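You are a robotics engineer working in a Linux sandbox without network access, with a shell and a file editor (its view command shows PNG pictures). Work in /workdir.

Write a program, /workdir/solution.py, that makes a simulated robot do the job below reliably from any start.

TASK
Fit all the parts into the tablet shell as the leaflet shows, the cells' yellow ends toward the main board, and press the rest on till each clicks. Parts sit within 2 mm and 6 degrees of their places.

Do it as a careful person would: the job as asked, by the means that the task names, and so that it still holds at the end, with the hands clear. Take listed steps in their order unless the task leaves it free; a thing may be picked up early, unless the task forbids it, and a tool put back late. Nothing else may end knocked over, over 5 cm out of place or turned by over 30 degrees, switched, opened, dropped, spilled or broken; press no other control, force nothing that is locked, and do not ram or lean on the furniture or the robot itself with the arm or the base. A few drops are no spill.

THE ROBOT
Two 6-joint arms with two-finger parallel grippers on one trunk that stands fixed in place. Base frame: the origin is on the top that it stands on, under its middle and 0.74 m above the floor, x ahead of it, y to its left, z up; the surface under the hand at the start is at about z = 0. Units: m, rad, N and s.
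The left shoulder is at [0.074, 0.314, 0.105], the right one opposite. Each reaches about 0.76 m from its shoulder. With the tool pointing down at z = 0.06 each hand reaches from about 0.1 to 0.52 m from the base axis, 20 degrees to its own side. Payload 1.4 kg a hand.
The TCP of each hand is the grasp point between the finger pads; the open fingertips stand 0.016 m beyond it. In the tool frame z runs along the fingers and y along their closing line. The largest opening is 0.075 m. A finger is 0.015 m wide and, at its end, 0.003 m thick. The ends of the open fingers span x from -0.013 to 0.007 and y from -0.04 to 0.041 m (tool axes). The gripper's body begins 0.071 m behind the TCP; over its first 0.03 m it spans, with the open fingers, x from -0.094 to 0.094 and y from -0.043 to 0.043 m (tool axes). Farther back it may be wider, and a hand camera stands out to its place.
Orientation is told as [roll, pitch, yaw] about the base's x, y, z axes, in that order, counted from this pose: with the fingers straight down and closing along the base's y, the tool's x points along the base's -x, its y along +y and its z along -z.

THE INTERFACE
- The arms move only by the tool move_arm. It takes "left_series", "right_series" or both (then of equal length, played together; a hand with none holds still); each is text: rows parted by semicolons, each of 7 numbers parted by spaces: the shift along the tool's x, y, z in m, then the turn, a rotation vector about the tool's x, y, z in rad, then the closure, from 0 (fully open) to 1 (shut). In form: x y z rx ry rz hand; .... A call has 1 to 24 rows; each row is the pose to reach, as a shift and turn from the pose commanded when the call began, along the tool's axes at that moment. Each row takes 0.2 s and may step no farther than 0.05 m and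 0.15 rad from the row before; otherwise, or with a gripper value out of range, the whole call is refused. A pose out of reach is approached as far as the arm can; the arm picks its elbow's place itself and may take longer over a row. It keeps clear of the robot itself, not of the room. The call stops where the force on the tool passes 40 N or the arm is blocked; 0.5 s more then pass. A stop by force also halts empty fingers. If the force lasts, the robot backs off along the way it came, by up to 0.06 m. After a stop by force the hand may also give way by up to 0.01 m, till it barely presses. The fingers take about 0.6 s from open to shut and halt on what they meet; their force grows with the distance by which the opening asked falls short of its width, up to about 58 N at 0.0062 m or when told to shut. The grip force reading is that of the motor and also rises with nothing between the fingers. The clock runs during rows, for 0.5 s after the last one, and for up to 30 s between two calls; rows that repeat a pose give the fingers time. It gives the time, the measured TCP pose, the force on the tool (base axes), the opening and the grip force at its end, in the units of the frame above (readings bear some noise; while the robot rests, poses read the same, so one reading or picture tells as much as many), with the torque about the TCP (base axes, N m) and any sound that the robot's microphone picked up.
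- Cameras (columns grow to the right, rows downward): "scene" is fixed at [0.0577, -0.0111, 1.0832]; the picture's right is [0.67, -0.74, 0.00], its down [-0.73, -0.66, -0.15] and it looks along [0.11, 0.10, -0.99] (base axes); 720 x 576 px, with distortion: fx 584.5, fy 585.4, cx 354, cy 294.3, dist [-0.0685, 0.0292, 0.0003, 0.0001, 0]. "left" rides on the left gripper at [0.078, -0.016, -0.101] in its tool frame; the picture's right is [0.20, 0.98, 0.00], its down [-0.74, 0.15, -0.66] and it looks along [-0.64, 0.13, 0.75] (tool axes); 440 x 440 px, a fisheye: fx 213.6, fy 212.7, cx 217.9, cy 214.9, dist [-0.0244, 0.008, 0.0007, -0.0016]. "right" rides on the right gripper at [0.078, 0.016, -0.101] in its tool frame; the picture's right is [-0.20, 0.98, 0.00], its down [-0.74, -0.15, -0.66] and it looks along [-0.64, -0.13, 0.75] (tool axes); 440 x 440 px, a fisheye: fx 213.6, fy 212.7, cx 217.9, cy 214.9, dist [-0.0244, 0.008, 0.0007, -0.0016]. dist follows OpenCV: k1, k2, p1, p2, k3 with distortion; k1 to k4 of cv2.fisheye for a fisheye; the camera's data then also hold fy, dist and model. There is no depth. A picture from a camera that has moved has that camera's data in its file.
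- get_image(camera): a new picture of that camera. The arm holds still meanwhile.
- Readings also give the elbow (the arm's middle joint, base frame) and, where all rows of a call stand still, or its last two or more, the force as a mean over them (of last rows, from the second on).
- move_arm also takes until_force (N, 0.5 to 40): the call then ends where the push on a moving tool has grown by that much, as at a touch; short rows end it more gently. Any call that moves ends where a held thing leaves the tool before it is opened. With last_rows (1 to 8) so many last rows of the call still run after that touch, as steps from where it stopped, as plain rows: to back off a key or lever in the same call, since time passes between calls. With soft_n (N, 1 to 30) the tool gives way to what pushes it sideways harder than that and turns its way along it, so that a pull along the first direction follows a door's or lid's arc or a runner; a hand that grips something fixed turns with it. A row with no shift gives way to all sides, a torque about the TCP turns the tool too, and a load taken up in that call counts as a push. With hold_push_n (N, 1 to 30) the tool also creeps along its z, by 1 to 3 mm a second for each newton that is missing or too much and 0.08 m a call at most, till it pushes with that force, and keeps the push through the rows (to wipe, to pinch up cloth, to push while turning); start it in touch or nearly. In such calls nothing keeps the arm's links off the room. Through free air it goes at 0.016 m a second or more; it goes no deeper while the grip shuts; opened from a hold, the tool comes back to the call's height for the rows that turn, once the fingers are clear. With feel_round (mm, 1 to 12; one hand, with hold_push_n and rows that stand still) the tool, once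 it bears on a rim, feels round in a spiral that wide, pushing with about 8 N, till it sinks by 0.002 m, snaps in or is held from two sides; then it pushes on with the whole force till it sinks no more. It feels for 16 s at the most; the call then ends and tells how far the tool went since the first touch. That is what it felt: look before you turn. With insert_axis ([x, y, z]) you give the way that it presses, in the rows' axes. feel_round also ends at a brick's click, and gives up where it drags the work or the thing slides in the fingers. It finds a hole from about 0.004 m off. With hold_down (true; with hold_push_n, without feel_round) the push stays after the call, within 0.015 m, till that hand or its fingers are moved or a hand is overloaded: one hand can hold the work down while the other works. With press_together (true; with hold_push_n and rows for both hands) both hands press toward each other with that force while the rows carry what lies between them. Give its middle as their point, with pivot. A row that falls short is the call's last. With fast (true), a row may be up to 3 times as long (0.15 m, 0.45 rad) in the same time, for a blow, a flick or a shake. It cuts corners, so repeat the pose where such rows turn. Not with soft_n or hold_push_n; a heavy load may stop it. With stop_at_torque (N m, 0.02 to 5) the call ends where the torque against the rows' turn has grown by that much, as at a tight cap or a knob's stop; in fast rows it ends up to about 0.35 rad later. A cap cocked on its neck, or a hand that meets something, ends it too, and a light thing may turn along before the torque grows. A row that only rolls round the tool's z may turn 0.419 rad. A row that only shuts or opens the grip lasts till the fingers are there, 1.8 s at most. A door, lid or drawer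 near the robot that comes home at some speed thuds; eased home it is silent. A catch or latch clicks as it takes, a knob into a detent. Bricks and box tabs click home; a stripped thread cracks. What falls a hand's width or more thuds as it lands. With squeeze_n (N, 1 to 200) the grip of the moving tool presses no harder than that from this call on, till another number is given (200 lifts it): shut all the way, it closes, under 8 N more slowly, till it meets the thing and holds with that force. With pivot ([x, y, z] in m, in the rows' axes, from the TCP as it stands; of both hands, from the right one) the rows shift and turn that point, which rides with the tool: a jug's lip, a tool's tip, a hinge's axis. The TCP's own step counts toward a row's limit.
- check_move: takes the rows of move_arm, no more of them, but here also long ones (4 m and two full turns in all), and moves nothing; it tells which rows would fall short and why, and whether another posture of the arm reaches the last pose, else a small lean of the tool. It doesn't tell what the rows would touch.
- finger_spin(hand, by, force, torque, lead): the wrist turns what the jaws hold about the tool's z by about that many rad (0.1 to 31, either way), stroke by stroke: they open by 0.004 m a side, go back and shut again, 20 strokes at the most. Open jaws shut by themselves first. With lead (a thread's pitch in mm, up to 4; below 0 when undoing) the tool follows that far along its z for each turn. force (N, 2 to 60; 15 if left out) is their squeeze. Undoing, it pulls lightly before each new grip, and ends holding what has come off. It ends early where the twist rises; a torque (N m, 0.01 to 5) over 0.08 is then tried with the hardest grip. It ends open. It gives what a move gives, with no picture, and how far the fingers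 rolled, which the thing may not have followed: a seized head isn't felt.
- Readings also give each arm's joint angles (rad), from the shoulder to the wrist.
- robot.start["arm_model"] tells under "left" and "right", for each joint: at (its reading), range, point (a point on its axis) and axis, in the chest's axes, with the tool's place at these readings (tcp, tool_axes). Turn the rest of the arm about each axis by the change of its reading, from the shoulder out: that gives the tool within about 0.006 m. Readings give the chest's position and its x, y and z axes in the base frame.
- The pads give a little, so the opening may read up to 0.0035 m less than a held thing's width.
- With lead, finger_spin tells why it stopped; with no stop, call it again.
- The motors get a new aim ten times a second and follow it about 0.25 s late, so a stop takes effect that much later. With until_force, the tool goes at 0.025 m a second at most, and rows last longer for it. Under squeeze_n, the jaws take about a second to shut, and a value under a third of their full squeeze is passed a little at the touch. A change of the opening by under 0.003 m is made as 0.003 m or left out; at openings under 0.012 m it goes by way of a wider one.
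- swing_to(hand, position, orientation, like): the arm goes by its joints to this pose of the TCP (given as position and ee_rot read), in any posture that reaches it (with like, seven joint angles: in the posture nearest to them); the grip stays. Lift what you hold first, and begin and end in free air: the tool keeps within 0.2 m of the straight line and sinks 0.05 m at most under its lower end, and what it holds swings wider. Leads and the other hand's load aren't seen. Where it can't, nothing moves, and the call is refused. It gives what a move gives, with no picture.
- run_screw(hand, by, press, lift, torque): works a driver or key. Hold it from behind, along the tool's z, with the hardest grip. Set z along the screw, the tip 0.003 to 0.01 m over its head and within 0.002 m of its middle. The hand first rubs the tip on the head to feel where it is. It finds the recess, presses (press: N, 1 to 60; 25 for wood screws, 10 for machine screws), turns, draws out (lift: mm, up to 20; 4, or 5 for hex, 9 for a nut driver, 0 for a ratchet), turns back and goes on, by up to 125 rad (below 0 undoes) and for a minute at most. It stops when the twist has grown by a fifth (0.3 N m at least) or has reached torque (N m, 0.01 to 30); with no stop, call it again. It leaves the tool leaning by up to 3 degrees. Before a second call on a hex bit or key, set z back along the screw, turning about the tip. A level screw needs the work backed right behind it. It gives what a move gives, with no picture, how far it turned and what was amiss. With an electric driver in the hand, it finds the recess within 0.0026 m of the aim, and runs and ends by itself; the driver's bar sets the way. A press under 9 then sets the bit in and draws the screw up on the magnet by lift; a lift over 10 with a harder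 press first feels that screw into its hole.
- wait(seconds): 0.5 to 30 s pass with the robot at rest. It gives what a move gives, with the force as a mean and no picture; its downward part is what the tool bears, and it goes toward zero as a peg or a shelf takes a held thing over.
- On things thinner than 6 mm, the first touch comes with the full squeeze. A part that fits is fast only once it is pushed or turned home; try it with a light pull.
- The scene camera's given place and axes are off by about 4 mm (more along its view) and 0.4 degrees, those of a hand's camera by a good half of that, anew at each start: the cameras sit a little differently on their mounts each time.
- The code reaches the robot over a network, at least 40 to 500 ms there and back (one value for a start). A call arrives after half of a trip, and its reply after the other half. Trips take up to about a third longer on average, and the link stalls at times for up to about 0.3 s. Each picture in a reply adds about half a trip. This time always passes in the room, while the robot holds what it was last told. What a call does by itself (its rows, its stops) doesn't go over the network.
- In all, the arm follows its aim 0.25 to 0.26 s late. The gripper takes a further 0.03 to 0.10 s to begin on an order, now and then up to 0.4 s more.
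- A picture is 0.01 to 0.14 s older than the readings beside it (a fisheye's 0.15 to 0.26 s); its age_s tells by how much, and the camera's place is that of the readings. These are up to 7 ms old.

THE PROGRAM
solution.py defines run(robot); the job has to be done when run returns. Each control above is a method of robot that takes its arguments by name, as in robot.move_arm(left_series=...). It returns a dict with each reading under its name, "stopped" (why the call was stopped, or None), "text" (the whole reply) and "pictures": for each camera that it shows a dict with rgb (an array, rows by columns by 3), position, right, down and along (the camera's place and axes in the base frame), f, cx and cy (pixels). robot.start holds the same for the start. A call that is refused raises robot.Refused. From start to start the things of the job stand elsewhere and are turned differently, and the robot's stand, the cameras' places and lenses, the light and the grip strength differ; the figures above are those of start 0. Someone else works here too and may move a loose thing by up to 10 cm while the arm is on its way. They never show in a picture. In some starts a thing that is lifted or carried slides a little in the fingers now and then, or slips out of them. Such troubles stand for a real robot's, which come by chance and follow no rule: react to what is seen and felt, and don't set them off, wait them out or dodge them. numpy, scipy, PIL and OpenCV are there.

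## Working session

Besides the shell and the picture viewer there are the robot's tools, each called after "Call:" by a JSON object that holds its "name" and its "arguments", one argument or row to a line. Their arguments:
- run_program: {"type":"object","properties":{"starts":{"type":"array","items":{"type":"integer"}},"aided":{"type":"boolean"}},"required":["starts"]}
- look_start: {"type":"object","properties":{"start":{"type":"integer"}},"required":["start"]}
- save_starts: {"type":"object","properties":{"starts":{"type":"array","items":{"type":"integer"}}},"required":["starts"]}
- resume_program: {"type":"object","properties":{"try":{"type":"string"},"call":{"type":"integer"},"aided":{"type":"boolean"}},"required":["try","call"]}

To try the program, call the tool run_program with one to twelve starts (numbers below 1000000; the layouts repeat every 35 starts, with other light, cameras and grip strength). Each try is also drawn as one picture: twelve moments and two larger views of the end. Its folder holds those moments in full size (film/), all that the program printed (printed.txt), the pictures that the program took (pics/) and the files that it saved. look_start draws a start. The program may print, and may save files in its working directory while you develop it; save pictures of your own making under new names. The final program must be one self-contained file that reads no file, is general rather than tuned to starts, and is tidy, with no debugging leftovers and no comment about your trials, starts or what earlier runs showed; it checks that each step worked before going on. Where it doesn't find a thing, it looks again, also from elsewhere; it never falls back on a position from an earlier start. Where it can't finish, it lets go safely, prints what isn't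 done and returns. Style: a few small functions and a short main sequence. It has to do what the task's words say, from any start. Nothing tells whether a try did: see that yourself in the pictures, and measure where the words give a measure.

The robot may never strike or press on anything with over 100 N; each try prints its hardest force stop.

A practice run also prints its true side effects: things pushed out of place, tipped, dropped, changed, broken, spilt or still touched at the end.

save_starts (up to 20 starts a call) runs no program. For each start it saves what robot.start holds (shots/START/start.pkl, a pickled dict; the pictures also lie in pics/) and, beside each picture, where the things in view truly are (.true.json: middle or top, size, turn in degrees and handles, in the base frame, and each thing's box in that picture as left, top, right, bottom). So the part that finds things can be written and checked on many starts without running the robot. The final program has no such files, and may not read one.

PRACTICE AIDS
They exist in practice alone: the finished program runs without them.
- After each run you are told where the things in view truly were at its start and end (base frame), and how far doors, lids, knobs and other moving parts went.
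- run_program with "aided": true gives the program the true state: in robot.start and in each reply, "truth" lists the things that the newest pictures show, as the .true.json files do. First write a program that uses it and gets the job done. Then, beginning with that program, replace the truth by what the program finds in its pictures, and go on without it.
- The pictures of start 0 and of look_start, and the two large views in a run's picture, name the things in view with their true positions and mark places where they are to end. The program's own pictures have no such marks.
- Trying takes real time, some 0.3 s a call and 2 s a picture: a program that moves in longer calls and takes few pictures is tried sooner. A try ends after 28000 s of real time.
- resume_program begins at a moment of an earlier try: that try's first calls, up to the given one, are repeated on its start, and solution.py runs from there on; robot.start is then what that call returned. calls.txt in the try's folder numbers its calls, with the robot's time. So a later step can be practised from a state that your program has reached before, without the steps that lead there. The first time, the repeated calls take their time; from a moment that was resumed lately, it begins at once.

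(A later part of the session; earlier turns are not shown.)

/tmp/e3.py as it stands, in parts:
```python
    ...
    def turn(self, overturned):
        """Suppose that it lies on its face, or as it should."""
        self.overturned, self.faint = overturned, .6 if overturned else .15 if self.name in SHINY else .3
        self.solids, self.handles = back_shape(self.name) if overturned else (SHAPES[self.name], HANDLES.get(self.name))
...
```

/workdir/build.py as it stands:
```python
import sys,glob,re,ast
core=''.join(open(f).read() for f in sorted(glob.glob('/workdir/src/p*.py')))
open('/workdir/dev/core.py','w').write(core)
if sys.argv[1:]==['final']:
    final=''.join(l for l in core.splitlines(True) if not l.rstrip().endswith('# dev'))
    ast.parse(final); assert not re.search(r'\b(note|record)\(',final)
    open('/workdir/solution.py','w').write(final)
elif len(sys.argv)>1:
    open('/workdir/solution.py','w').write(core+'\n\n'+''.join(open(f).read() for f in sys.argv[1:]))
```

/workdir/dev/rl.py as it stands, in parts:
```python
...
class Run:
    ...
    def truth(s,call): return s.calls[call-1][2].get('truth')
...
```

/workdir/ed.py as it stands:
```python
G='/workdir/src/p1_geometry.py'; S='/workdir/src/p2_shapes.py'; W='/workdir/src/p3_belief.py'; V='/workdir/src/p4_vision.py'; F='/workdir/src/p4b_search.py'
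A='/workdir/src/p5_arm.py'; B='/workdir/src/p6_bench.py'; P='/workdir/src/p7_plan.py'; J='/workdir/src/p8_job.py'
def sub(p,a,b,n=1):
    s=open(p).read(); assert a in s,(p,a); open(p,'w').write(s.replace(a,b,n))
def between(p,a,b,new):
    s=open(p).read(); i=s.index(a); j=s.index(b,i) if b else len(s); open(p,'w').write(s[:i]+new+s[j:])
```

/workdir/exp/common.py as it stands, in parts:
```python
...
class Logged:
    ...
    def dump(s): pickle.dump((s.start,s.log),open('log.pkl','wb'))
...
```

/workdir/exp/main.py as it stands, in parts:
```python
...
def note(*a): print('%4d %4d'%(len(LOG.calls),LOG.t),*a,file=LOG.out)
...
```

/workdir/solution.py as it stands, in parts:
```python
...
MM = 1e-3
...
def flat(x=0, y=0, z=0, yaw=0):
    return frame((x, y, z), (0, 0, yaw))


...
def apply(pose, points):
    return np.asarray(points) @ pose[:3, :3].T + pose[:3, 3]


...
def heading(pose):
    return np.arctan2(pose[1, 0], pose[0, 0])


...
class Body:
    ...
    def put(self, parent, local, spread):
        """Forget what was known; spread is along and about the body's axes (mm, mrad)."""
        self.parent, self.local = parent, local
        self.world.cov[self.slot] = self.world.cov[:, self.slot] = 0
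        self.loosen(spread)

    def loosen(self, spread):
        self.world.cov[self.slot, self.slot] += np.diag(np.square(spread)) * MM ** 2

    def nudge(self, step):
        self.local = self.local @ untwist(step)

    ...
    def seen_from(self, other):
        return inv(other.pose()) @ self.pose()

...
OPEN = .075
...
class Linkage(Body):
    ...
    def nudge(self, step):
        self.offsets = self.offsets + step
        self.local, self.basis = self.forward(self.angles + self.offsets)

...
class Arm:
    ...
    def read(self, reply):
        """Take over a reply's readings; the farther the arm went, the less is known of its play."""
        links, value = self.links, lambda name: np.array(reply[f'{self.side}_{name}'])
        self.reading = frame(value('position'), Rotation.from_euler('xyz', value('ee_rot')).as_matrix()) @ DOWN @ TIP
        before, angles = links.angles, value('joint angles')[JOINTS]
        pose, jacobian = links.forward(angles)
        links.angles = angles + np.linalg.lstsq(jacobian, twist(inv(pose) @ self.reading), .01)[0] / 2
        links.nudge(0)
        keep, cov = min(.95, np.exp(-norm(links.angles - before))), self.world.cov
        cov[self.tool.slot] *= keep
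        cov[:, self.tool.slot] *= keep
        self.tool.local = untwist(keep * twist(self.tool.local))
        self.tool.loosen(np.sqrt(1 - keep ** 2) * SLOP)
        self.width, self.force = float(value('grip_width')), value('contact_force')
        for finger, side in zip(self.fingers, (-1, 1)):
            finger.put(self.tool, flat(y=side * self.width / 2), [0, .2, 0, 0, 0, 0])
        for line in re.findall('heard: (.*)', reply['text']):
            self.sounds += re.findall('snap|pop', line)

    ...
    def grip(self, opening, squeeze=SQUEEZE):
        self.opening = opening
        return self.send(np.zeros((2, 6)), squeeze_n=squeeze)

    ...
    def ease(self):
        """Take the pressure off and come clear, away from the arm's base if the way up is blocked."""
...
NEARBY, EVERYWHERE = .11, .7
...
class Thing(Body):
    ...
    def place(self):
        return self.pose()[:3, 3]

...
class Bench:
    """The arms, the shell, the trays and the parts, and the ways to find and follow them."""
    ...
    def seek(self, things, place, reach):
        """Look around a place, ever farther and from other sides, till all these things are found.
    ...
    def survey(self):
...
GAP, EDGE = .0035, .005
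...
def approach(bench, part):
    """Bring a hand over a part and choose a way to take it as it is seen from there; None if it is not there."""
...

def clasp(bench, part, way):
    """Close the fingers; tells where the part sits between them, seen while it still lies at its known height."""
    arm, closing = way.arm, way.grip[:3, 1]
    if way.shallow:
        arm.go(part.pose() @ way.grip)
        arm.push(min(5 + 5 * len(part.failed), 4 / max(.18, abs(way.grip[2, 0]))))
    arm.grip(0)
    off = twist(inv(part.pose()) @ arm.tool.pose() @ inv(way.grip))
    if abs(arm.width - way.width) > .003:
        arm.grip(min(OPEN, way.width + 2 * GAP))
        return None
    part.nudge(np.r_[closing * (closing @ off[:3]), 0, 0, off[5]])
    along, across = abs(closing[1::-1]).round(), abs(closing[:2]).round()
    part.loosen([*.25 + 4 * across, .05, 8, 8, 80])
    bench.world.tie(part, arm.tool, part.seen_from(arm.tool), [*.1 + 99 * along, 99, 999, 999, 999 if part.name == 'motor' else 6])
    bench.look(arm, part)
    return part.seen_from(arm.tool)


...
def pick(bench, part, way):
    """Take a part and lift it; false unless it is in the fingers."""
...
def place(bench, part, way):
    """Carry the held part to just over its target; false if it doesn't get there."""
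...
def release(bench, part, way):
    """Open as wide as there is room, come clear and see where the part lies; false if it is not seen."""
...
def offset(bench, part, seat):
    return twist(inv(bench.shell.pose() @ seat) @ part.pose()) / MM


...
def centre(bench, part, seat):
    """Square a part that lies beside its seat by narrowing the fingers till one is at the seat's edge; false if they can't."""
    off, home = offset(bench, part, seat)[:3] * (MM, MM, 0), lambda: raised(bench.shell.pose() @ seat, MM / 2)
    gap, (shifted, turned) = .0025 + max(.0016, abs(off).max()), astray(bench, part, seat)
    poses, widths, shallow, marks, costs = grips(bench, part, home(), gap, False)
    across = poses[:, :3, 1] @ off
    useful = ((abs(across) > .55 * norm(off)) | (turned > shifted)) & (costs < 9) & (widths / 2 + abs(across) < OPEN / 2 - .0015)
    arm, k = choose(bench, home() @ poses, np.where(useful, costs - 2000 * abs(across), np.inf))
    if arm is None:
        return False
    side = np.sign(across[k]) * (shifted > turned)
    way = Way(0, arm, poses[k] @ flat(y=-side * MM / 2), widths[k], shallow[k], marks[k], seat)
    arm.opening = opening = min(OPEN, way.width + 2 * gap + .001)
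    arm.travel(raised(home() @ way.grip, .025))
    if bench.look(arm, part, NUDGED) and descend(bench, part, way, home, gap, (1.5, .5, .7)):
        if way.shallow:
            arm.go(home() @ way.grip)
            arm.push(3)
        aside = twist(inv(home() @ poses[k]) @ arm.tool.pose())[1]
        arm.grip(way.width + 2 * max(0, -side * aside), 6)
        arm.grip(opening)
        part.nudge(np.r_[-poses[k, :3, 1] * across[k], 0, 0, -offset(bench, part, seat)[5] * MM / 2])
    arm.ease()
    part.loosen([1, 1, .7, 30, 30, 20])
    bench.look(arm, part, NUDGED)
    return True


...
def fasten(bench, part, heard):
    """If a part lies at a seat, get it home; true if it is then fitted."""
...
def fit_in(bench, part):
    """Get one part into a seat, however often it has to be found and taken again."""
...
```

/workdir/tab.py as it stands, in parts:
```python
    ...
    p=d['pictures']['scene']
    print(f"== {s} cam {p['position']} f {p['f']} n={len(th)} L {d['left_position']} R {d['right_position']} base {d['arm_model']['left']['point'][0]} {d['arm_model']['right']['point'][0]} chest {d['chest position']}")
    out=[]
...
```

```bash
cd /workdir && PYTHONPATH=. python3 - <<'E'
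from ed import *
sub(A,"self.width, self.force = float(value('grip_width')), value('contact_force')","self.width, self.force = float(value('grip_width')), float(value('grasp_force'))")
sub(J,'''def clasp(bench, part, way):''','''def cornerwise(part, way):
    """True if the fingers have halted on a camera's corners. Its turn hardly shows in a picture, so it is taken from that."""
    turned = 'camera' in part.name and way.arm.width > way.width + .002 and way.arm.force > 4
    part.nudge(np.eye(6)[5] * turned * np.pi / 4)
    if turned: note('   cornerwise', way.arm.width, way.arm.force)  # dev
    return turned


def clasp(bench, part, way):''')
sub(J,"    if abs(arm.width - way.width) > .003:\n        arm.grip(min(OPEN, way.width + 2 * GAP))","    if cornerwise(part, way) or abs(arm.width - way.width) > .003:\n        arm.grip(min(OPEN, way.width + 2 * GAP))")
sub(J,'''        arm.grip(opening)
        part.nudge(np.r_[-poses[k, :3, 1] * across[k], 0, 0, -offset(bench, part, seat)[5] * MM / 2])
''','''        part.nudge(np.r_[-poses[k, :3, 1] * across[k], 0, 0, -offset(bench, part, seat)[5] * MM / 2])
        cornerwise(part, way)
        arm.grip(opening)
''')
E
cat > exp/turn.py <<'E'


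class Ready(Exception): pass
def true_of(name):
    for n,k,r in LOG.calls[::-1]:
        for t in (r.get('truth') or []) if isinstance(r,dict) else []:
            if t['name']==name: return t
def press(bench,part): raise Ready
def job(robot):
    bench=Bench(robot); bench.survey(); rng=np.random.default_rng(int(1e4*abs(robot.start['left_position'][0])))
    cams=[p for p in bench.parts if 'camera' in p.name]
    for cycle,mode in enumerate(['turn','off','off','hidden','off','off']):
        for part in cams[::-1] if cycle%2 else cams:
            if len(LOG.calls)>1100: return
            for attempt in range(4):
                note('PART',part.name,attempt); way=approach(bench,part)
                if not way: part.found=False; bench.seek([part],part.place(),NEARBY); continue
                if way.arm and pick(bench,part,way): break
                if way.arm: way.arm.ease(); part.loosen([2,2,.5,30,30,60])
            else: note('RESULT',part.name,mode,'no pick'); continue
            seat=way.target; a=rng.uniform(0,2*np.pi); sign=rng.choice([-1,1])
            shift={'turn':flat(yaw=sign*np.pi/4),'off':flat(1.7*MM*np.cos(a),1.7*MM*np.sin(a)),'hidden':flat(-.02*np.sign(seat[0,3]),-.06,0,sign*rng.uniform(.55,.785))}[mode]
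            way=way._replace(target=seat@shift); place(bench,part,way); release(bench,part,way)
            before=true_of(part.name); n0=len(LOG.calls)
            if mode!='off':
                local=part.seen_from(bench.shell); part.put(bench.shell,flat(*local[:3,3],heading(seat)),[1,1,1,25,25,25])
            try:
                if mode=='turn': centre(bench,part,seat) or note('no centre')
                if not fasten(bench,part,0): fit_in(bench,part)
            except Ready: pass
            except Unfinished as e: note('unfinished',e)
            after=true_of(part.name); part.failed=[]
            note('RESULT',part.name,mode,'before',before['yaw'],before['tilt'],'after',after['yaw'],after['tilt'],after['centre'],'calls',len(LOG.calls)-n0)
E
python3 - <<'E'
import re
s=open('/workdir/exp/turn.py').read()
# with the turn injected squarely in the seat, give the belief a small offset so that the squeeze has a direction
s=s.replace("part.put(bench.shell,flat(*local[:3,3],heading(seat)),[1,1,1,25,25,25])","part.put(bench.shell,flat(*local[:3,3]+(mode=='turn')*np.array([0,.0005,0]),heading(seat)),[1,1,1,25,25,25])")
open('/workdir/exp/turn.py','w').write(s)
E
python3 build.py exp/main.py exp/turn.py && python3 -m py_compile solution.py
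```

```text
(no output)
```

Call:
{"name": "run_program", "arguments": {
  "starts": [409,410,412,413,414,415],
  "aided": true
}}

```text
start 409: the program ran to its end; ended at 1089 s after 906 calls; force stops 0; side effects: none; picture: runs/059_start409/film.png
truly, at the start (base frame, m): battery cell middle [0.144, 0.129, 0.002], turned 22.0 degrees; battery cell middle [0.165, 0.43, 0.005], turned -5.0 degrees; main board middle [0.134, -0.028, 0.002], turned 50.0 degrees; short ribbon middle [0.18, -0.176, 0.013], turned -96.0 degrees; short ribbon middle [0.176, -0.219, 0.013], turned -96.0 degrees; speaker box middle [0.276, 0.416, 0.015], turned -70.0 degrees; speaker box middle [0.291, 0.374, 0.015], turned -70.0 degrees; speaker box middle [0.306, 0.333, 0.015], turned -70.0 degrees; speaker box middle [0.321, 0.292, 0.015], turned -70.0 degrees; large camera middle [0.233, 0.33, 0.015], turned -70.0 degrees; small camera middle [0.249, 0.283, 0.015], turned -70.0 degrees; vibration motor middle [0.216, 0.377, 0.014], turned -70.0 degrees; charging board middle [0.187, -0.11, 0.014], turned 84.0 degrees; long ribbon middle [0.309, -0.237, 0.013], turned -96.0 degrees; long shield can middle [0.249, -0.17, 0.013], turned -96.0 degrees; short shield can middle [0.255, -0.11, 0.013], turned -96.0 degrees
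truly, at the end (base frame, m): battery cell middle [0.144, 0.129, 0.002], turned 22.0 degrees; battery cell middle [0.165, 0.43, 0.005], turned -5.0 degrees; main board middle [0.134, -0.028, 0.002], turned 50.0 degrees; short ribbon middle [0.18, -0.176, 0.013], turned -96.0 degrees; short ribbon middle [0.176, -0.219, 0.013], turned -96.0 degrees; speaker box middle [0.291, 0.374, 0.015], turned -70.0 degrees; speaker box middle [0.306, 0.333, 0.015], turned -70.0 degrees; speaker box middle [0.321, 0.292, 0.015], turned -70.0 degrees; large camera middle [0.365, 0.16, 0.022], turned -91.0 degrees; small camera middle [0.365, 0.02, 0.022], turned -89.0 degrees; charging board middle [0.187, -0.11, 0.014], turned 84.0 degrees; long ribbon middle [0.309, -0.237, 0.013], turned -96.0 degrees; long shield can middle [0.249, -0.17, 0.013], turned -96.0 degrees; short shield can middle [0.255, -0.11, 0.013], turned -96.0 degrees; copper heat spreader middle [0.302, -0.145, 0.013], turned -96.0 degrees; parts board middle [0.313, 0.359, 0.006], turned -70.0 degrees

start 410: the program ran to its end; ended at 1111 s after 941 calls; force stops 0; side effects: none; picture: runs/059_start410/film.png
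truly, at the start (base frame, m): battery cell middle [0.48, 0.089, 0.002], turned 47.0 degrees; battery cell middle [0.442, -0.144, 0.002], turned -61.0 degrees; main board middle [0.364, -0.618, 0.002], turned 158.0 degrees; short ribbon middle [0.236, -0.47, 0.013], turned -93.0 degrees; short ribbon middle [0.234, -0.514, 0.013], turned -93.0 degrees; speaker box middle [0.218, 0.14, 0.015], turned -66.0 degrees; speaker box middle [0.236, 0.1, 0.015], turned -66.0 degrees; speaker box middle [0.254, 0.06, 0.015], turned -66.0 degrees; speaker box middle [0.271, 0.019, 0.015], turned -66.0 degrees; large camera middle [0.181, 0.051, 0.015], turned -66.0 degrees; small camera middle [0.201, 0.005, 0.015], turned -66.0 degrees; vibration motor middle [0.16, 0.097, 0.014], turned -66.0 degrees; charging board middle [0.24, -0.404, 0.014], turned 87.0 degrees; long ribbon middle [0.369, -0.525, 0.013], turned -93.0 degrees; long shield can middle [0.305, -0.461, 0.013], turned -93.0 degrees; short shield can middle [0.308, -0.401, 0.013], turned -93.0 degrees
truly, at the end (base frame, m): battery cell middle [0.48, 0.089, 0.002], turned 47.0 degrees; battery cell middle [0.442, -0.144, 0.002], turned -61.0 degrees; main board middle [0.364, -0.618, 0.002], turned 158.0 degrees; short ribbon middle [0.234, -0.514, 0.013], turned -93.0 degrees; speaker box middle [0.218, 0.14, 0.015], turned -66.0 degrees; speaker box middle [0.236, 0.1, 0.015], turned -66.0 degrees; speaker box middle [0.254, 0.059, 0.015], turned -66.0 degrees; speaker box middle [0.271, 0.019, 0.015], turned -66.0 degrees; large camera middle [0.365, -0.14, 0.022], turned 90.0 degrees; small camera middle [0.365, -0.28, 0.022], turned -90.0 degrees; vibration motor middle [0.16, 0.097, 0.014], turned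 -66.0 degrees; long ribbon middle [0.369, -0.525, 0.013], turned -93.0 degrees; copper heat spreader middle [0.356, -0.433, 0.013], turned -93.0 degrees; parts board middle [0.258, 0.086, 0.006], turned -66.0 degrees; leaflet middle [0.619, -0.231, 0.133], turned -91.0 degrees; parts board middle [0.317, -0.456, 0.006], turned -93.0 degrees

start 412: the program ran to its end; ended at 1095 s after 889 calls; force stops 0; side effects: none; picture: runs/059_start412/film.png
truly, at the start (base frame, m): battery cell middle [0.373, 0.31, 0.009], turned -121.0 degrees; battery cell middle [0.429, 0.167, 0.014], turned 167.0 degrees; main board middle [0.269, -0.504, 0.002], turned -76.0 degrees; short ribbon middle [0.232, -0.317, 0.013], turned -94.0 degrees; short ribbon middle [0.228, -0.361, 0.013], turned -94.0 degrees; speaker box middle [0.302, 0.275, 0.015], turned -85.0 degrees; speaker box middle [0.306, 0.231, 0.015], turned -85.0 degrees; speaker box middle [0.31, 0.187, 0.015], turned -85.0 degrees; speaker box middle [0.314, 0.143, 0.015], turned -85.0 degrees; large camera middle [0.238, 0.202, 0.015], turned -85.0 degrees; small camera middle [0.243, 0.153, 0.015], turned -85.0 degrees; vibration motor middle [0.234, 0.252, 0.014], turned -85.0 degrees; charging board middle [0.236, -0.252, 0.014], turned 86.0 degrees; long ribbon middle [0.363, -0.375, 0.013], turned -94.0 degrees; long shield can middle [0.3, -0.309, 0.013], turned -94.0 degrees; short shield can middle [0.305, -0.249, 0.013], turned -94.0 degrees
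truly, at the end (base frame, m): battery cell middle [0.373, 0.31, 0.009], turned -121.0 degrees; battery cell middle [0.429, 0.167, 0.014], turned 167.0 degrees; main board middle [0.269, -0.504, 0.002], turned -76.0 degrees; short ribbon middle [0.232, -0.317, 0.013], turned -94.0 degrees; short ribbon middle [0.228, -0.361, 0.013], turned -94.0 degrees; speaker box middle [0.302, 0.275, 0.015], turned -85.0 degrees; speaker box middle [0.306, 0.231, 0.015], turned -85.0 degrees; speaker box middle [0.31, 0.187, 0.015], turned -85.0 degrees; speaker box middle [0.314, 0.143, 0.015], turned -85.0 degrees; large camera middle [0.365, 0.01, 0.022], turned -179.0 degrees; small camera middle [0.362, -0.133, 0.025], turned 45.0 degrees; vibration motor middle [0.234, 0.252, 0.014], turned -85.0 degrees; charging board middle [0.236, -0.252, 0.014], turned 86.0 degrees; long ribbon middle [0.363, -0.375, 0.013], turned -94.0 degrees; long shield can middle [0.3, -0.309, 0.013], turned -94.0 degrees; short shield can middle [0.305, -0.249, 0.013], turned -94.0 degrees

start 413: the program ran to its end; ended at 964 s after 860 calls; force stops 0; side effects: none; picture: runs/059_start413/film.png
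truly, at the start (base frame, m): battery cell middle [0.537, 0.305, 0.002], turned 12.0 degrees; battery cell middle [0.129, 0.042, 0.002], turned 71.0 degrees; main board middle [0.274, -0.41, 0.002], turned 128.0 degrees; short ribbon middle [0.221, -0.273, 0.013], turned -92.0 degrees; short ribbon middle [0.219, -0.317, 0.013], turned -92.0 degrees; speaker box middle [0.221, 0.336, 0.015], turned -69.0 degrees; speaker box middle [0.237, 0.295, 0.015], turned -69.0 degrees; speaker box middle [0.252, 0.254, 0.015], turned -69.0 degrees; speaker box middle [0.268, 0.213, 0.015], turned -69.0 degrees; large camera middle [0.179, 0.25, 0.015], turned -69.0 degrees; small camera middle [0.197, 0.203, 0.015], turned -69.0 degrees; vibration motor middle [0.161, 0.296, 0.014], turned -69.0 degrees; charging board middle [0.223, -0.207, 0.014], turned 88.0 degrees; long ribbon middle [0.354, -0.327, 0.013], turned -92.0 degrees; long shield can middle [0.289, -0.263, 0.013], turned -92.0 degrees; short shield can middle [0.291, -0.203, 0.013], turned -92.0 degrees
truly, at the end (base frame, m): battery cell middle [0.537, 0.305, 0.002], turned 12.0 degrees; battery cell middle [0.129, 0.042, 0.002], turned 71.0 degrees; main board middle [0.274, -0.41, 0.002], turned 128.0 degrees; short ribbon middle [0.221, -0.273, 0.013], turned -92.0 degrees; short ribbon middle [0.219, -0.317, 0.013], turned -92.0 degrees; speaker box middle [0.221, 0.336, 0.015], turned -69.0 degrees; speaker box middle [0.237, 0.295, 0.015], turned -69.0 degrees; speaker box middle [0.252, 0.254, 0.015], turned -69.0 degrees; speaker box middle [0.268, 0.213, 0.015], turned -69.0 degrees; large camera middle [0.365, 0.06, 0.022], turned 91.0 degrees; small camera middle [0.365, -0.08, 0.022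], turned 0.0 degrees; vibration motor middle [0.161, 0.296, 0.014], turned -69.0 degrees; charging board middle [0.223, -0.207, 0.014], turned 88.0 degrees; copper heat spreader middle [0.34, -0.235, 0.013], turned -92.0 degrees; leaflet middle [0.564, -0.076, 0.133], turned -97.0 degrees; parts board middle [0.259, 0.28, 0.006], turned -69.0 degrees

start 414: the program ran to its end; ended at 1068 s after 752 calls; force stops 0; side effects: none; picture: runs/059_start414/film.png
truly, at the start (base frame, m): battery cell middle [0.462, 0.245, 0.009], turned 96.0 degrees; battery cell middle [0.283, 0.326, 0.006], turned 77.0 degrees; main board middle [0.259, -0.454, 0.013], turned -175.0 degrees; short ribbon middle [0.193, -0.375, 0.013], turned -105.0 degrees; speaker box middle [0.328, 0.216, 0.015], turned -88.0 degrees; speaker box middle [0.33, 0.172, 0.015], turned -88.0 degrees; speaker box middle [0.331, 0.128, 0.015], turned -88.0 degrees; speaker box middle [0.332, 0.084, 0.015], turned -88.0 degrees; large camera middle [0.26, 0.148, 0.015], turned -88.0 degrees; small camera middle [0.262, 0.098, 0.015], turned -88.0 degrees; vibration motor middle [0.259, 0.198, 0.014], turned -88.0 degrees; charging board middle [0.21, -0.312, 0.014], turned 75.0 degrees; long ribbon middle [0.311, -0.458, 0.014], turned -105.0 degrees; long shield can middle [0.262, -0.38, 0.013], turned -105.0 degrees; short shield can middle [0.278, -0.322, 0.013], turned -105.0 degrees; copper heat spreader middle [0.318, -0.364, 0.013], turned -105.0 degrees
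truly, at the end (base frame, m): battery cell middle [0.462, 0.245, 0.009], turned 96.0 degrees; battery cell middle [0.283, 0.326, 0.006], turned 77.0 degrees; main board middle [0.259, -0.454, 0.013], turned -175.0 degrees; short ribbon middle [0.193, -0.375, 0.013], turned -105.0 degrees; short ribbon middle [0.182, -0.418, 0.013], turned -105.0 degrees; speaker box middle [0.328, 0.216, 0.015], turned -88.0 degrees; speaker box middle [0.33, 0.172, 0.015], turned -88.0 degrees; speaker box middle [0.331, 0.128, 0.015], turned -88.0 degrees; speaker box middle [0.332, 0.084, 0.015], turned -88.0 degrees; large camera middle [0.365, -0.04, 0.022], turned 178.0 degrees; small camera middle [0.365, -0.18, 0.022], turned -177.0 degrees; vibration motor middle [0.259, 0.198, 0.014], turned -88.0 degrees; charging board middle [0.21, -0.312, 0.014], turned 75.0 degrees; long ribbon middle [0.311, -0.458, 0.014], turned -105.0 degrees; long shield can middle [0.262, -0.38, 0.013], turned -105.0 degrees; copper heat spreader middle [0.318, -0.364, 0.013], turned -105.0 degrees

start 415: the program ran to its end; ended at 1050 s after 940 calls; force stops 0; side effects: none; picture: runs/059_start415/film.png
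truly, at the start (base frame, m): battery cell middle [0.142, 0.164, 0.002], turned 6.0 degrees; battery cell middle [0.144, 0.402, 0.006], turned -171.0 degrees; main board middle [0.145, -0.061, 0.005], turned -168.0 degrees; short ribbon middle [0.201, -0.169, 0.013], turned -94.0 degrees; short ribbon middle [0.198, -0.213, 0.013], turned -94.0 degrees; speaker box middle [0.253, 0.438, 0.015], turned -73.0 degrees; speaker box middle [0.266, 0.396, 0.015], turned -73.0 degrees; speaker box middle [0.279, 0.354, 0.015], turned -73.0 degrees; speaker box middle [0.292, 0.312, 0.015], turned -73.0 degrees; large camera middle [0.206, 0.355, 0.015], turned -73.0 degrees; small camera middle [0.22, 0.307, 0.015], turned -73.0 degrees; vibration motor middle [0.191, 0.403, 0.014], turned -73.0 degrees; charging board middle [0.206, -0.103, 0.014], turned 86.0 degrees; long ribbon middle [0.332, -0.227, 0.013], turned -94.0 degrees; long shield can middle [0.27, -0.161, 0.013], turned -94.0 degrees; short shield can middle [0.274, -0.101, 0.013], turned -94.0 degrees
truly, at the end (base frame, m): battery cell middle [0.142, 0.164, 0.002], turned 6.0 degrees; main board middle [0.145, -0.061, 0.005], turned -168.0 degrees; short ribbon middle [0.201, -0.169, 0.013], turned -94.0 degrees; short ribbon middle [0.198, -0.213, 0.013], turned -94.0 degrees; speaker box middle [0.279, 0.354, 0.015], turned -73.0 degrees; speaker box middle [0.292, 0.312, 0.015], turned -73.0 degrees; large camera middle [0.365, 0.16, 0.022], turned 0.0 degrees; small camera middle [0.365, 0.02, 0.022], turned -90.0 degrees; charging board middle [0.206, -0.103, 0.014], turned 86.0 degrees; long ribbon middle [0.332, -0.227, 0.013], turned -94.0 degrees; long shield can middle [0.27, -0.161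, 0.013], turned -94.0 degrees; short shield can middle [0.274, -0.101, 0.013], turned -94.0 degrees; copper heat spreader middle [0.322, -0.135, 0.013], turned -94.0 degrees; leaflet middle [0.595, 0.074, 0.133], turned -83.0 degrees; parts board middle [0.287, 0.38, 0.006], turned -73.0 degrees; parts board middle [0.282, -0.157, 0.006], turned -94.0 degrees
```

```bash
cd /workdir && cp bak/final_v1.py solution.py && for s in 409 410 412 413 414 415; do echo == $s; grep -E "RESULT|cornerwise|squeezed|unfinished|Traceback|Error" runs/059_start$s/log.txt | sed -E 's/squeezed ([0-9.]{4})[0-9]* ([-0-9.]{4}).*/squeezed \1 \2/; s/ camera//' | cut -c1-130; done
```

```text
== 409
  76  117    squeezed 19.8 0.05
  76  117    cornerwise 0.0198 6.0
 119  162 RESULT large turn before -134.0 4 after 180.0 0 [0.365, 0.16, 0.022] calls 62
 163  211    squeezed 14.4 -1.0
 163  211    cornerwise 0.0144 6.5
 203  255 RESULT small turn before -135.0 0 after -177.0 0 [0.365, 0.02, 0.022] calls 55
 215  271    cornerwise 0.0147 16.3
 236  297    cornerwise 0.0138 14.9
 253  317    cornerwise 0.015 15.8
 270  335    cornerwise 0.0138 15.0
 274  339 RESULT small off no pick
 304  374 RESULT large off before -179.0 0 after -179.0 0 [0.365, 0.16, 0.022] calls 0
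 340  411    squeezed 17.4 0.49
 344  415 RESULT large off before -180.0 4 after -178.0 0 [0.365, 0.16, 0.022] calls 15
 396  475 RESULT small off before 88.0 0 after 0.0 0 [0.365, 0.02, 0.022] calls 29
 414  494    cornerwise 0.0147 16.8
 434  519    cornerwise 0.0138 15.2
 453  540    cornerwise 0.0147 14.9
 470  559    cornerwise 0.0141 14.2
 475  564 RESULT small hidden no pick
 532  625 RESULT large hidden before -137.0 0 after -90.0 0 [0.365, 0.16, 0.022] calls 29
 544  638    cornerwise 0.0189 16.7
 560  656    cornerwise 0.0195 15.3
 593  691 RESULT large off before -179.0 0 after -179.0 0 [0.365, 0.16, 0.022] calls 0
 607  711    cornerwise 0.0153 15.9
 627  736    cornerwise 0.0138 15.3
 650  773    cornerwise 0.015 15.1
 669  798    cornerwise 0.0156 14.8
 674  803 RESULT small off no pick
 689  831    cornerwise 0.015 15.0
 711  858    cornerwise 0.0138 14.6
 745  898 RESULT small off before -89.0 0 after -89.0 0 [0.365, 0.02, 0.022] calls 0
 759  911    cornerwise 0.0189 16.6
 777  932    cornerwise 0.0195 15.2
 824  986    squeezed 18.9 0.62
 824  986    cornerwise 0.0189 8.7
 840 1005    cornerwise 0.0195 14.5
 858 1023    cornerwise 0.0189 15.4
 878 1049    cornerwise 0.0195 15.3
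 906 1089 RESULT large off before 89.0 10 after -91.0 0 [0.365, 0.16, 0.022] calls 91
== 410
  57   73    squeezed 20.0 -0.6
  57   73    cornerwise 0.02 6.4
  88  111 RESULT large turn before -136.0 0 after 180.0 0 [0.365, -0.14, 0.022] calls 50
 124  153    squeezed 14.3 -0.1
 124  153    cornerwise 0.0143 5.9
 160  190 RESULT small turn before -140.0 6 after 180.0 0 [0.365, -0.28, 0.022] calls 47
 172  208    cornerwise 0.0152 15.3
 191  229    cornerwise 0.014 14.9
 210  249    cornerwise 0.015 15.5
 231  272    cornerwise 0.014 14.4
 236  277 RESULT small off no pick
 263  302 RESULT large off before -176.0 0 after -176.0 0 [0.365, -0.14, 0.022] calls 0
 284  325 RESULT large off before 177.0 0 after 177.0 0 [0.365, -0.14, 0.022] calls 0
 341  392    squeezed 15.0 0.19
 341  392    cornerwise 0.015 9.5
 357  410    cornerwise 0.014 15.1
 375  437    cornerwise 0.0152 14.6
 389  454    cornerwise 0.014 14.8
 405  482    cornerwise 0.0163 15.0
 419  497    cornerwise 0.014 14.7
 436  523    cornerwise 0.017 14.9
 456  549    cornerwise 0.014 15.0
 460  554 RESULT small off before -3.0 15 after -1.0 0 [0.365, -0.28, 0.022] calls 138
 504  602    cornerwise 0.0135 14.6
 530  633 RESULT small hidden before -33.0 0 after -92.0 0 [0.365, -0.28, 0.022] calls 36
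 542  648    cornerwise 0.019 15.6
 558  666    cornerwise 0.0198 14.8
 595  709    cornerwise 0.0192 14.8
 625  741 RESULT large hidden before 126.0 0 after 89.0 0 [0.365, -0.14, 0.022] calls 40
 675  792    squeezed 16.0 -0.8
 679  795 RESULT large off before 90.0 10 after 90.0 0 [0.365, -0.14, 0.022] calls 13
 693  813    cornerwise 0.0155 15.5
 712  835    cornerwise 0.014 14.6
 747  876    squeezed 14.7 0.65
 747  876    cornerwise 0.0147 9.2
 767  898    cornerwise 0.014 15.0
 785  924    cornerwise 0.015 14.6
 803  945    cornerwise 0.014 14.3
 833  987 RESULT small off before 178.0 17 after 0.0 0 [0.365, -0.28, 0.022] calls 95
 848 1009    cornerwise 0.015 14.7
 871 1034    cornerwise 0.014 14.2
 914 1083    squeezed 13.0 0.76
 918 1086 RESULT small off before -93.0 6 after -90.0 0 [0.365, -0.28, 0.022] calls 17
 941 1110 RESULT large off before 90.0 0 after 90.0 0 [0.365, -0.14, 0.022] calls 0
== 412
  64  103    squeezed 20.0 -1.0
  64  103    cornerwise 0.02 6.6
  97  135 RESULT large turn before -45.0 0 after -89.0 0 [0.365, 0.01, 0.022] calls 44
 146  199    squeezed 14.2 0.79
 146  199    cornerwise 0.0142 7.1
 182  236 RESULT small turn before -45.0 6 after -90.0 0 [0.365, -0.13, 0.022] calls 47
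 194  253    cornerwise 0.0149 17.0
 216  280    cornerwise 0.0137 15.2
 235  303    cornerwise 0.0151 16.2
 252  322    cornerwise 0.014 15.8
 257  328 RESULT small off no pick
 286  355 RESULT large off before -90.0 0 after -90.0 0 [0.365, 0.01, 0.022] calls 0
 317  387 RESULT large off before -92.0 0 after -92.0 0 [0.365, 0.01, 0.022] calls 0
 333  406    cornerwise 0.0164 16.3
 354  430    cornerwise 0.0137 16.0
 418  496    squeezed 11.2 0.52
 422  500 RESULT small off before 0.0 6 after 0.0 0 [0.365, -0.13, 0.022] calls 23
 436  519    cornerwise 0.0149 17.2
 454  543    cornerwise 0.014 14.0
 474  569    cornerwise 0.0155 17.2
 494  594    cornerwise 0.0137 15.3
 499  600 RESULT small hidden no pick
 546  663    cornerwise 0.0196 15.4
 572  694 RESULT large hidden before -133.0 0 after 180.0 0 [0.365, 0.01, 0.022] calls 38
 660  787 RESULT large off before 131.0 8 after -179.0 0 [0.365, 0.01, 0.022] calls 61
 681  820    cornerwise 0.0151 16.3
 699  844    cornerwise 0.014 14.2
 718  864    cornerwise 0.0149 17.6
 737  885    cornerwise 0.0137 15.5
 742  891 RESULT small off no pick
 756  906    cornerwise 0.0149 17.0
 889 1094 Traceback (most recent call last):
== 413
  63   90    squeezed 20.1 -0.7
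  63   90    cornerwise 0.0201 6.2
  94  119 RESULT large turn before -45.0 0 after -89.0 0 [0.365, 0.06, 0.022] calls 46
 132  169    squeezed 14.1 0.27
 132  169    cornerwise 0.0141 7.8
 166  201 RESULT small turn before -134.0 0 after 180.0 0 [0.365, -0.08, 0.022] calls 47
 178  216    cornerwise 0.015 15.7
 196  237    cornerwise 0.0141 15.0
 215  257    cornerwise 0.0156 15.6
 259  305    squeezed 12.9 -0.8
 263  308 RESULT small off before -2.0 14 after 0.0 0 [0.365, -0.08, 0.022] calls 13
 315  365 RESULT large off before -85.0 0 after -85.0 0 [0.365, 0.06, 0.022] calls 0
 348  391 RESULT large off before -90.0 0 after -90.0 0 [0.365, 0.06, 0.022] calls 0
 367  419    cornerwise 0.0153 16.2
 387  443    cornerwise 0.0141 14.1
 410  466    cornerwise 0.0159 15.6
 427  485    cornerwise 0.0141 14.6
 432  490 RESULT small off no pick
 474  532    cornerwise 0.0135 15.1
 502  561 RESULT small hidden before -145.0 0 after 180.0 0 [0.365, -0.08, 0.022] calls 38
 553  625 RESULT large hidden before -53.0 0 after -90.0 0 [0.365, 0.06, 0.022] calls 25
 563  633    cornerwise 0.0189 16.0
 577  648    cornerwise 0.0195 14.8
 608  679 RESULT large off before -177.0 0 after -177.0 0 [0.365, 0.06, 0.022] calls 0
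 625  706    cornerwise 0.0147 15.5
 643  728    cornerwise 0.0141 15.0
 664  748    cornerwise 0.0153 15.5
 681  767    cornerwise 0.0138 15.0
 686  772 RESULT small off no pick
 732  822    squeezed 11.7 -0.5
 736  825 RESULT small off before -2.0 14 after 0.0 0 [0.365, -0.08, 0.022] calls 20
 773  872    squeezed 19.8 0.25
 773  872    cornerwise 0.0198 5.5
 815  914    squeezed 18.9 0.75
 815  914    cornerwise 0.0189 8.2
 833  932    cornerwise 0.0195 15.2
 860  964 RESULT large off before 175.0 4 after 91.0 0 [0.365, 0.06, 0.022] calls 98
== 414
  73  134    squeezed 20.1 -1.0
  77  138 RESULT large turn before -45.0 0 after -45.0 0 [0.365, -0.04, 0.022] calls 16
 118  205    squeezed 14.3 0.29
 118  205    cornerwise 0.0143 7.2
 149  251 RESULT small turn before -45.0 0 after -91.0 0 [0.365, -0.18, 0.022] calls 40
 161  269    cornerwise 0.0152 14.6
 178  293    cornerwise 0.0139 16.0
 239  370    squeezed 13.0 -0.9
 243  374 RESULT small off before 174.0 6 after 179.0 0 [0.365, -0.18, 0.022] calls 23
 265  404    cornerwise 0.0195 14.5
 331  490    squeezed 17.4 0.88
 335  494 RESULT large off before -90.0 4 after -91.0 0 [0.365, -0.04, 0.022] calls 23
 376  546 RESULT large off before -89.0 0 after -89.0 0 [0.365, -0.04, 0.022] calls 0
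 408  587 RESULT small off before 176.0 0 after 176.0 0 [0.365, -0.18, 0.022] calls 0
 418  603    cornerwise 0.0152 17.2
 434  626    cornerwise 0.0136 16.0
 453  654    cornerwise 0.0149 15.9
 470  677    cornerwise 0.0139 16.1
 475  684 RESULT small hidden no pick
 506  726    cornerwise 0.0195 15.0
 530  761 RESULT large hidden before -136.0 0 after 179.0 0 [0.365, -0.04, 0.022] calls 34
 571  812 RESULT large off before 179.0 0 after 179.0 0 [0.365, -0.04, 0.022] calls 0
 587  837    cornerwise 0.0155 17.6
 608  865    cornerwise 0.0139 15.7
 628  894    cornerwise 0.0149 17.0
 642  914    cornerwise 0.0136 14.0
 646  919 RESULT small off no pick
 658  935    cornerwise 0.0152 16.8
 678  962    cornerwise 0.0139 16.3
 695  984    cornerwise 0.0149 17.3
 711 1006    cornerwise 0.0136 15.9
 715 1012 RESULT small off no pick
 752 1066 RESULT large off before 178.0 0 after 178.0 0 [0.365, -0.04, 0.022] calls 0
== 415
  60   94    squeezed 20.0 -0.4
  60   94    cornerwise 0.02 6.5
  85  119 RESULT large turn before -135.0 0 after 180.0 0 [0.365, 0.16, 0.022] calls 36
 123  157    squeezed 14.3 -0.8
 123  157    cornerwise 0.0143 7.2
 155  189 RESULT small turn before -135.0 0 after -179.0 0 [0.365, 0.02, 0.022] calls 45
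 171  205    cornerwise 0.0152 15.3
 189  227    cornerwise 0.0141 15.1
 208  247    cornerwise 0.0156 16.6
 225  266    cornerwise 0.0141 14.1
 230  271 RESULT small off no pick
 277  314    squeezed 18.7 0.24
 277  314    cornerwise 0.0187 7.3
 293  332    cornerwise 0.0196 15.4
 318  362 RESULT large off before -180.0 4 after 91.0 0 [0.365, 0.16, 0.022] calls 50
 328  375    cornerwise 0.0187 16.8
 344  393    cornerwise 0.0196 14.6
 391  442    squeezed 14.7 -0.2
 395  445 RESULT large off before 3.0 4 after 0.0 0 [0.365, 0.16, 0.022] calls 13
 407  462    cornerwise 0.0152 16.2
 426  482    cornerwise 0.0141 14.6
 445  502    cornerwise 0.0154 14.5
 462  520    cornerwise 0.0141 15.8
 467  525 RESULT small off no pick
 479  540    cornerwise 0.0152 14.8
 499  564    cornerwise 0.0139 14.8
 543  608    cornerwise 0.0139 15.8
 569  636 RESULT small hidden before 133.0 0 after 91.0 0 [0.365, 0.02, 0.022] calls 38
 579  648    cornerwise 0.0187 16.9
 595  665    cornerwise 0.0198 14.6
 611  684    cornerwise 0.0187 16.9
 627  702    cornerwise 0.0196 14.8
 632  707 RESULT large hidden no pick
 649  729    cornerwise 0.0178 14.0
 665  747    cornerwise 0.0196 14.5
 693  776 RESULT large off before 89.0 0 after 89.0 0 [0.365, 0.16, 0.022] calls 0
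 707  797    cornerwise 0.015 14.0
 725  820    cornerwise 0.0139 15.8
 768  866    squeezed 14.7 0.53
 768  866    cornerwise 0.0147 9.5
 784  883    cornerwise 0.0136 15.0
 819  920 RESULT small off before -5.0 6 after -91.0 0 [0.365, 0.02, 0.022] calls 62
 831  934    cornerwise 0.0152 16.6
 851  958    cornerwise 0.0141 15.2
 881  987    cornerwise 0.0152 17.0
 886  992 RESULT small off no pick
 896 1002    cornerwise 0.0189 16.4
 912 1020    cornerwise 0.0196 14.5
 940 1049 RESULT large off before 0.0 0 after 0.0 0 [0.365, 0.16, 0.022] calls 0
```

```bash
cd /workdir
cd dev && cat > t147.py <<'E'
import re
from rl import *
rows=[]
for start in (409,410,412,413,414,415):
    R=Run(59,start); name=None
    for l in open(R.dir+'/log.txt'):
        w=l.split()
        if len(w)<3 or w[0]=='.': continue
        if w[2]=='PART': name=' '.join(w[3:-1])
        if w[2] in('squeezed','closed'):
            c=int(w[0]); n,k,r=R.calls[c-1]; side='left' if 'left_series' in k else 'right'
            ci=max(i for i in R.by if i<c); f=R.by[ci]
            B={b[0]:b[2] for b in f[6]}; fs=[b[2] for b in f[6] if b[0]=='finger']
            if 'shell' not in B or name not in B: continue
            tool=inv(B['shell'])@fs[0]; tool[:3,3]=(inv(B['shell'])@(fs[0]+fs[1])/2)[:3,3]; p=inv(B['shell'])@B[name]
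            if abs(p[1,3]-.05)>.005: continue
            tr=[t for t in R.truth(ci) if t['name']==name]
            rel=(np.degrees(heading(B['shell']@tool))-tr[0]['yaw']+45)%90-45 if tr else 99
            low=[min(apply(inv(B['shell'])@q,[(-.0053,0,0),(.0053,0,0)])[:,2])*1e3-18 for q in fs]
            rows.append((name[:5],w[2],round(abs(rel)),round(min(low),1),round(max(low),1),round(p[2,3]*1e3-18,1),round(r[side+'_grip_width']*1e3,1),r[side+'_grasp_force'],c-ci,start,c))
pickle.dump(rows,open('/tmp/rows.pkl','wb'))
for nm in('small','large'):
    for kind in('closed','squeezed'):
        print(nm,kind,'square (low tip, part z, width):',[(float(r[3]),float(r[5]),r[6]) for r in sorted(rows,key=lambda r:r[3]) if r[0]==nm and r[1]==kind and r[2]<12])
        print(nm,kind,'turned:',[(r[2],float(r[3]),r[6],r[7]) for r in sorted(rows,key=lambda r:r[6]) if r[0]==nm and r[1]==kind and r[2]>=12][::3 if kind=='closed' else 1])
E
python3 t147.py; grep -A12 Traceback ../runs/059_start412/log.txt | tail -8
```

```text
small closed square (low tip, part z, width): [(1.3, 1.3, 15.2), (1.4, 1.1, 11.4), (2.1, 2.2, 10.0), (2.1, 1.7, 10.0), (2.2, 1.0, 14.7), (2.2, 1.4, 10.0), (2.4, 0.1, 14.9), (2.6, 1.7, 10.3), (2.6, 1.3, 15.2), (2.7, 1.7, 12.0), (2.7, 2.1, 9.9), (2.7, 1.6, 14.9), (3.1, 1.2, 9.9), (3.2, 1.1, 15.0), (3.2, 1.3, 16.3), (3.3, 1.9, 14.9), (3.3, 1.7, 9.9), (3.6, 2.1, 10.2), (3.6, 1.8, 9.9), (3.7, 2.1, 9.9), (3.8, 1.3, 15.5), (3.9, 1.5, 10.2), (4.0, 1.6, 15.2), (4.0, 2.4, 10.1), (4.1, 0.9, 10.2), (4.1, 1.3, 15.1), (4.1, 1.3, 15.3), (4.2, 1.1, 14.7), (4.3, 1.2, 9.9), (4.4, 1.3, 10.1), (4.7, 1.3, 15.1), (4.7, 1.6, 15.9), (4.7, 1.5, 15.2), (4.8, 1.1, 15.0), (5.1, 1.4, 15.2), (5.2, 0.3, 14.9), (5.3, 1.7, 15.0), (5.3, 1.2, 14.9), (5.4, 1.5, 15.2), (5.5, 1.3, 14.9), (5.5, 1.1, 14.7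), (5.5, 1.8, 15.3), (5.6, 1.0, 14.9), (5.7, 1.8, 15.0), (5.7, 1.8, 15.6), (5.7, 1.2, 15.2), (5.8, 1.3, 15.0), (5.8, 1.2, 10.2), (6.0, 1.3, 15.0), (6.0, 1.4, 17.0), (6.0, 2.0, 16.4), (6.0, 1.6, 15.0), (6.1, 1.3, 15.3), (6.1, 1.9, 15.6), (6.1, 1.4, 15.2), (6.1, 1.4, 15.4), (6.1, 1.7, 15.2), (6.3, -0.4, 10.1), (6.5, 1.2, 14.7), (6.5, 1.3, 15.2), (6.5, 1.4, 15.5), (6.8, 1.2, 10.3), (6.9, 1.4, 15.0), (7.3, 1.5, 15.5)]
small closed turned: [(42, 5.1, 4.7, 18.2), (39, 4.5, 13.6, 16.0), (42, 3.9, 13.6, 15.0), (41, 4.8, 13.7, 15.3), (35, 2.4, 13.8, 15.0), (37, 4.7, 13.8, 14.6), (44, 5.1, 13.9, 16.1), (42, 5.5, 13.9, 14.8), (40, 6.2, 14.0, 14.4), (43, 3.0, 14.0, 14.7), (43, 5.9, 14.0, 15.0), (35, 6.0, 14.0, 15.8), (45, 2.9, 14.1, 14.2), (44, 4.6, 14.1, 14.6), (45, 3.8, 14.1, 14.1), (41, 2.8, 14.1, 15.2)]
small squeezed square (low tip, part z, width): [(2.2, 1.0, 11.7), (2.3, 1.7, 14.7), (2.4, 1.2, 12.9), (2.5, 1.1, 15.0), (2.6, 1.3, 14.7), (2.8, 1.4, 13.0), (2.9, 1.6, 13.0), (3.0, 1.3, 11.2)]
small squeezed turned: [(44, 2.7, 14.1, 7.8), (45, 2.6, 14.2, 7.1), (41, 2.8, 14.3, 5.9), (44, 3.1, 14.3, 7.2), (45, 2.0, 14.3, 7.2), (44, 3.1, 14.4, 6.5)]
large closed square (low tip, part z, width): [(1.1, 1.4, 15.9), (1.2, 1.1, 18.9), (1.2, 1.0, 18.9), (1.4, 1.2, 15.8), (1.5, 1.4, 15.9), (1.6, 1.1, 18.9), (1.6, 1.3, 14.2), (1.9, 1.0, 18.7), (2.0, 1.0, 14.4), (2.0, 1.0, 18.7), (2.1, 1.1, 15.6), (2.1, 1.1, 14.3), (2.1, 0.9, 15.7), (2.1, 1.2, 15.6), (2.1, 0.9, 17.8), (2.1, 1.1, 14.3), (2.2, 1.5, 18.9), (2.2, 0.8, 14.3), (2.3, 1.3, 13.9), (2.5, 1.3, 19.0), (2.6, 1.2, 14.4), (2.7, 1.2, 14.3), (2.7, 0.5, 18.7), (2.8, 1.0, 14.1), (2.8, 1.0, 14.5), (2.8, 1.1, 15.9), (2.8, 1.0, 14.6), (2.9, 1.1, 15.6), (2.9, 0.7, 14.3), (3.0, 1.2, 14.3), (3.0, 1.7, 14.1), (3.1, 1.1, 14.2), (3.2, 1.7, 15.8), (3.2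, 0.9, 14.3), (3.3, 1.2, 14.3), (3.3, 1.7, 14.1), (3.3, 1.2, 18.9), (3.3, 1.2, 14.3), (3.4, 1.5, 14.3), (3.6, 1.2, 14.3), (3.7, 1.2, 14.4), (3.7, 1.2, 14.1), (3.7, 1.0, 14.2), (3.7, 1.0, 14.3), (4.1, 1.4, 14.3), (4.2, 2.0, 14.1), (4.3, 1.3, 14.1), (4.5, 1.6, 14.6), (5.1, 0.4, 14.4)]
large closed turned: [(45, 2.3, 19.5, 15.3), (45, 3.2, 19.5, 15.3), (39, 1.1, 19.5, 14.5), (44, 5.9, 19.6, 14.8), (43, 2.6, 19.8, 14.8)]
large squeezed square (low tip, part z, width): [(1.8, 1.1, 18.9), (2.0, 1.2, 18.7), (2.2, 1.4, 14.7), (2.5, 1.5, 19.8), (2.6, 0.4, 18.9), (3.0, 1.3, 17.4), (3.1, 0.8, 16.0), (3.4, 1.4, 17.4)]
large squeezed turned: [(39, 2.2, 19.8, 6.0), (45, 2.5, 20.0, 6.4), (45, 2.4, 20.0, 6.6), (45, 2.3, 20.0, 6.5), (45, 2.8, 20.1, 6.2), (45, 3.0, 20.1, 3.9)]
  File "solution.py", line 1852, in job
    if not way: part.found=False; bench.seek([part],part.place(),NEARBY); continue
                                  ~~~~~~~~~~^^^^^^^^^^^^^^^^^^^^^^^^^^^^
  File "solution.py", line 1252, in seek
    raise Unfinished(f'the {next(thing.name for thing in things if not thing.found)} is not found')
<run_path>.Unfinished: the small camera is not found

 889 1094 END cpu 176.373784646
```

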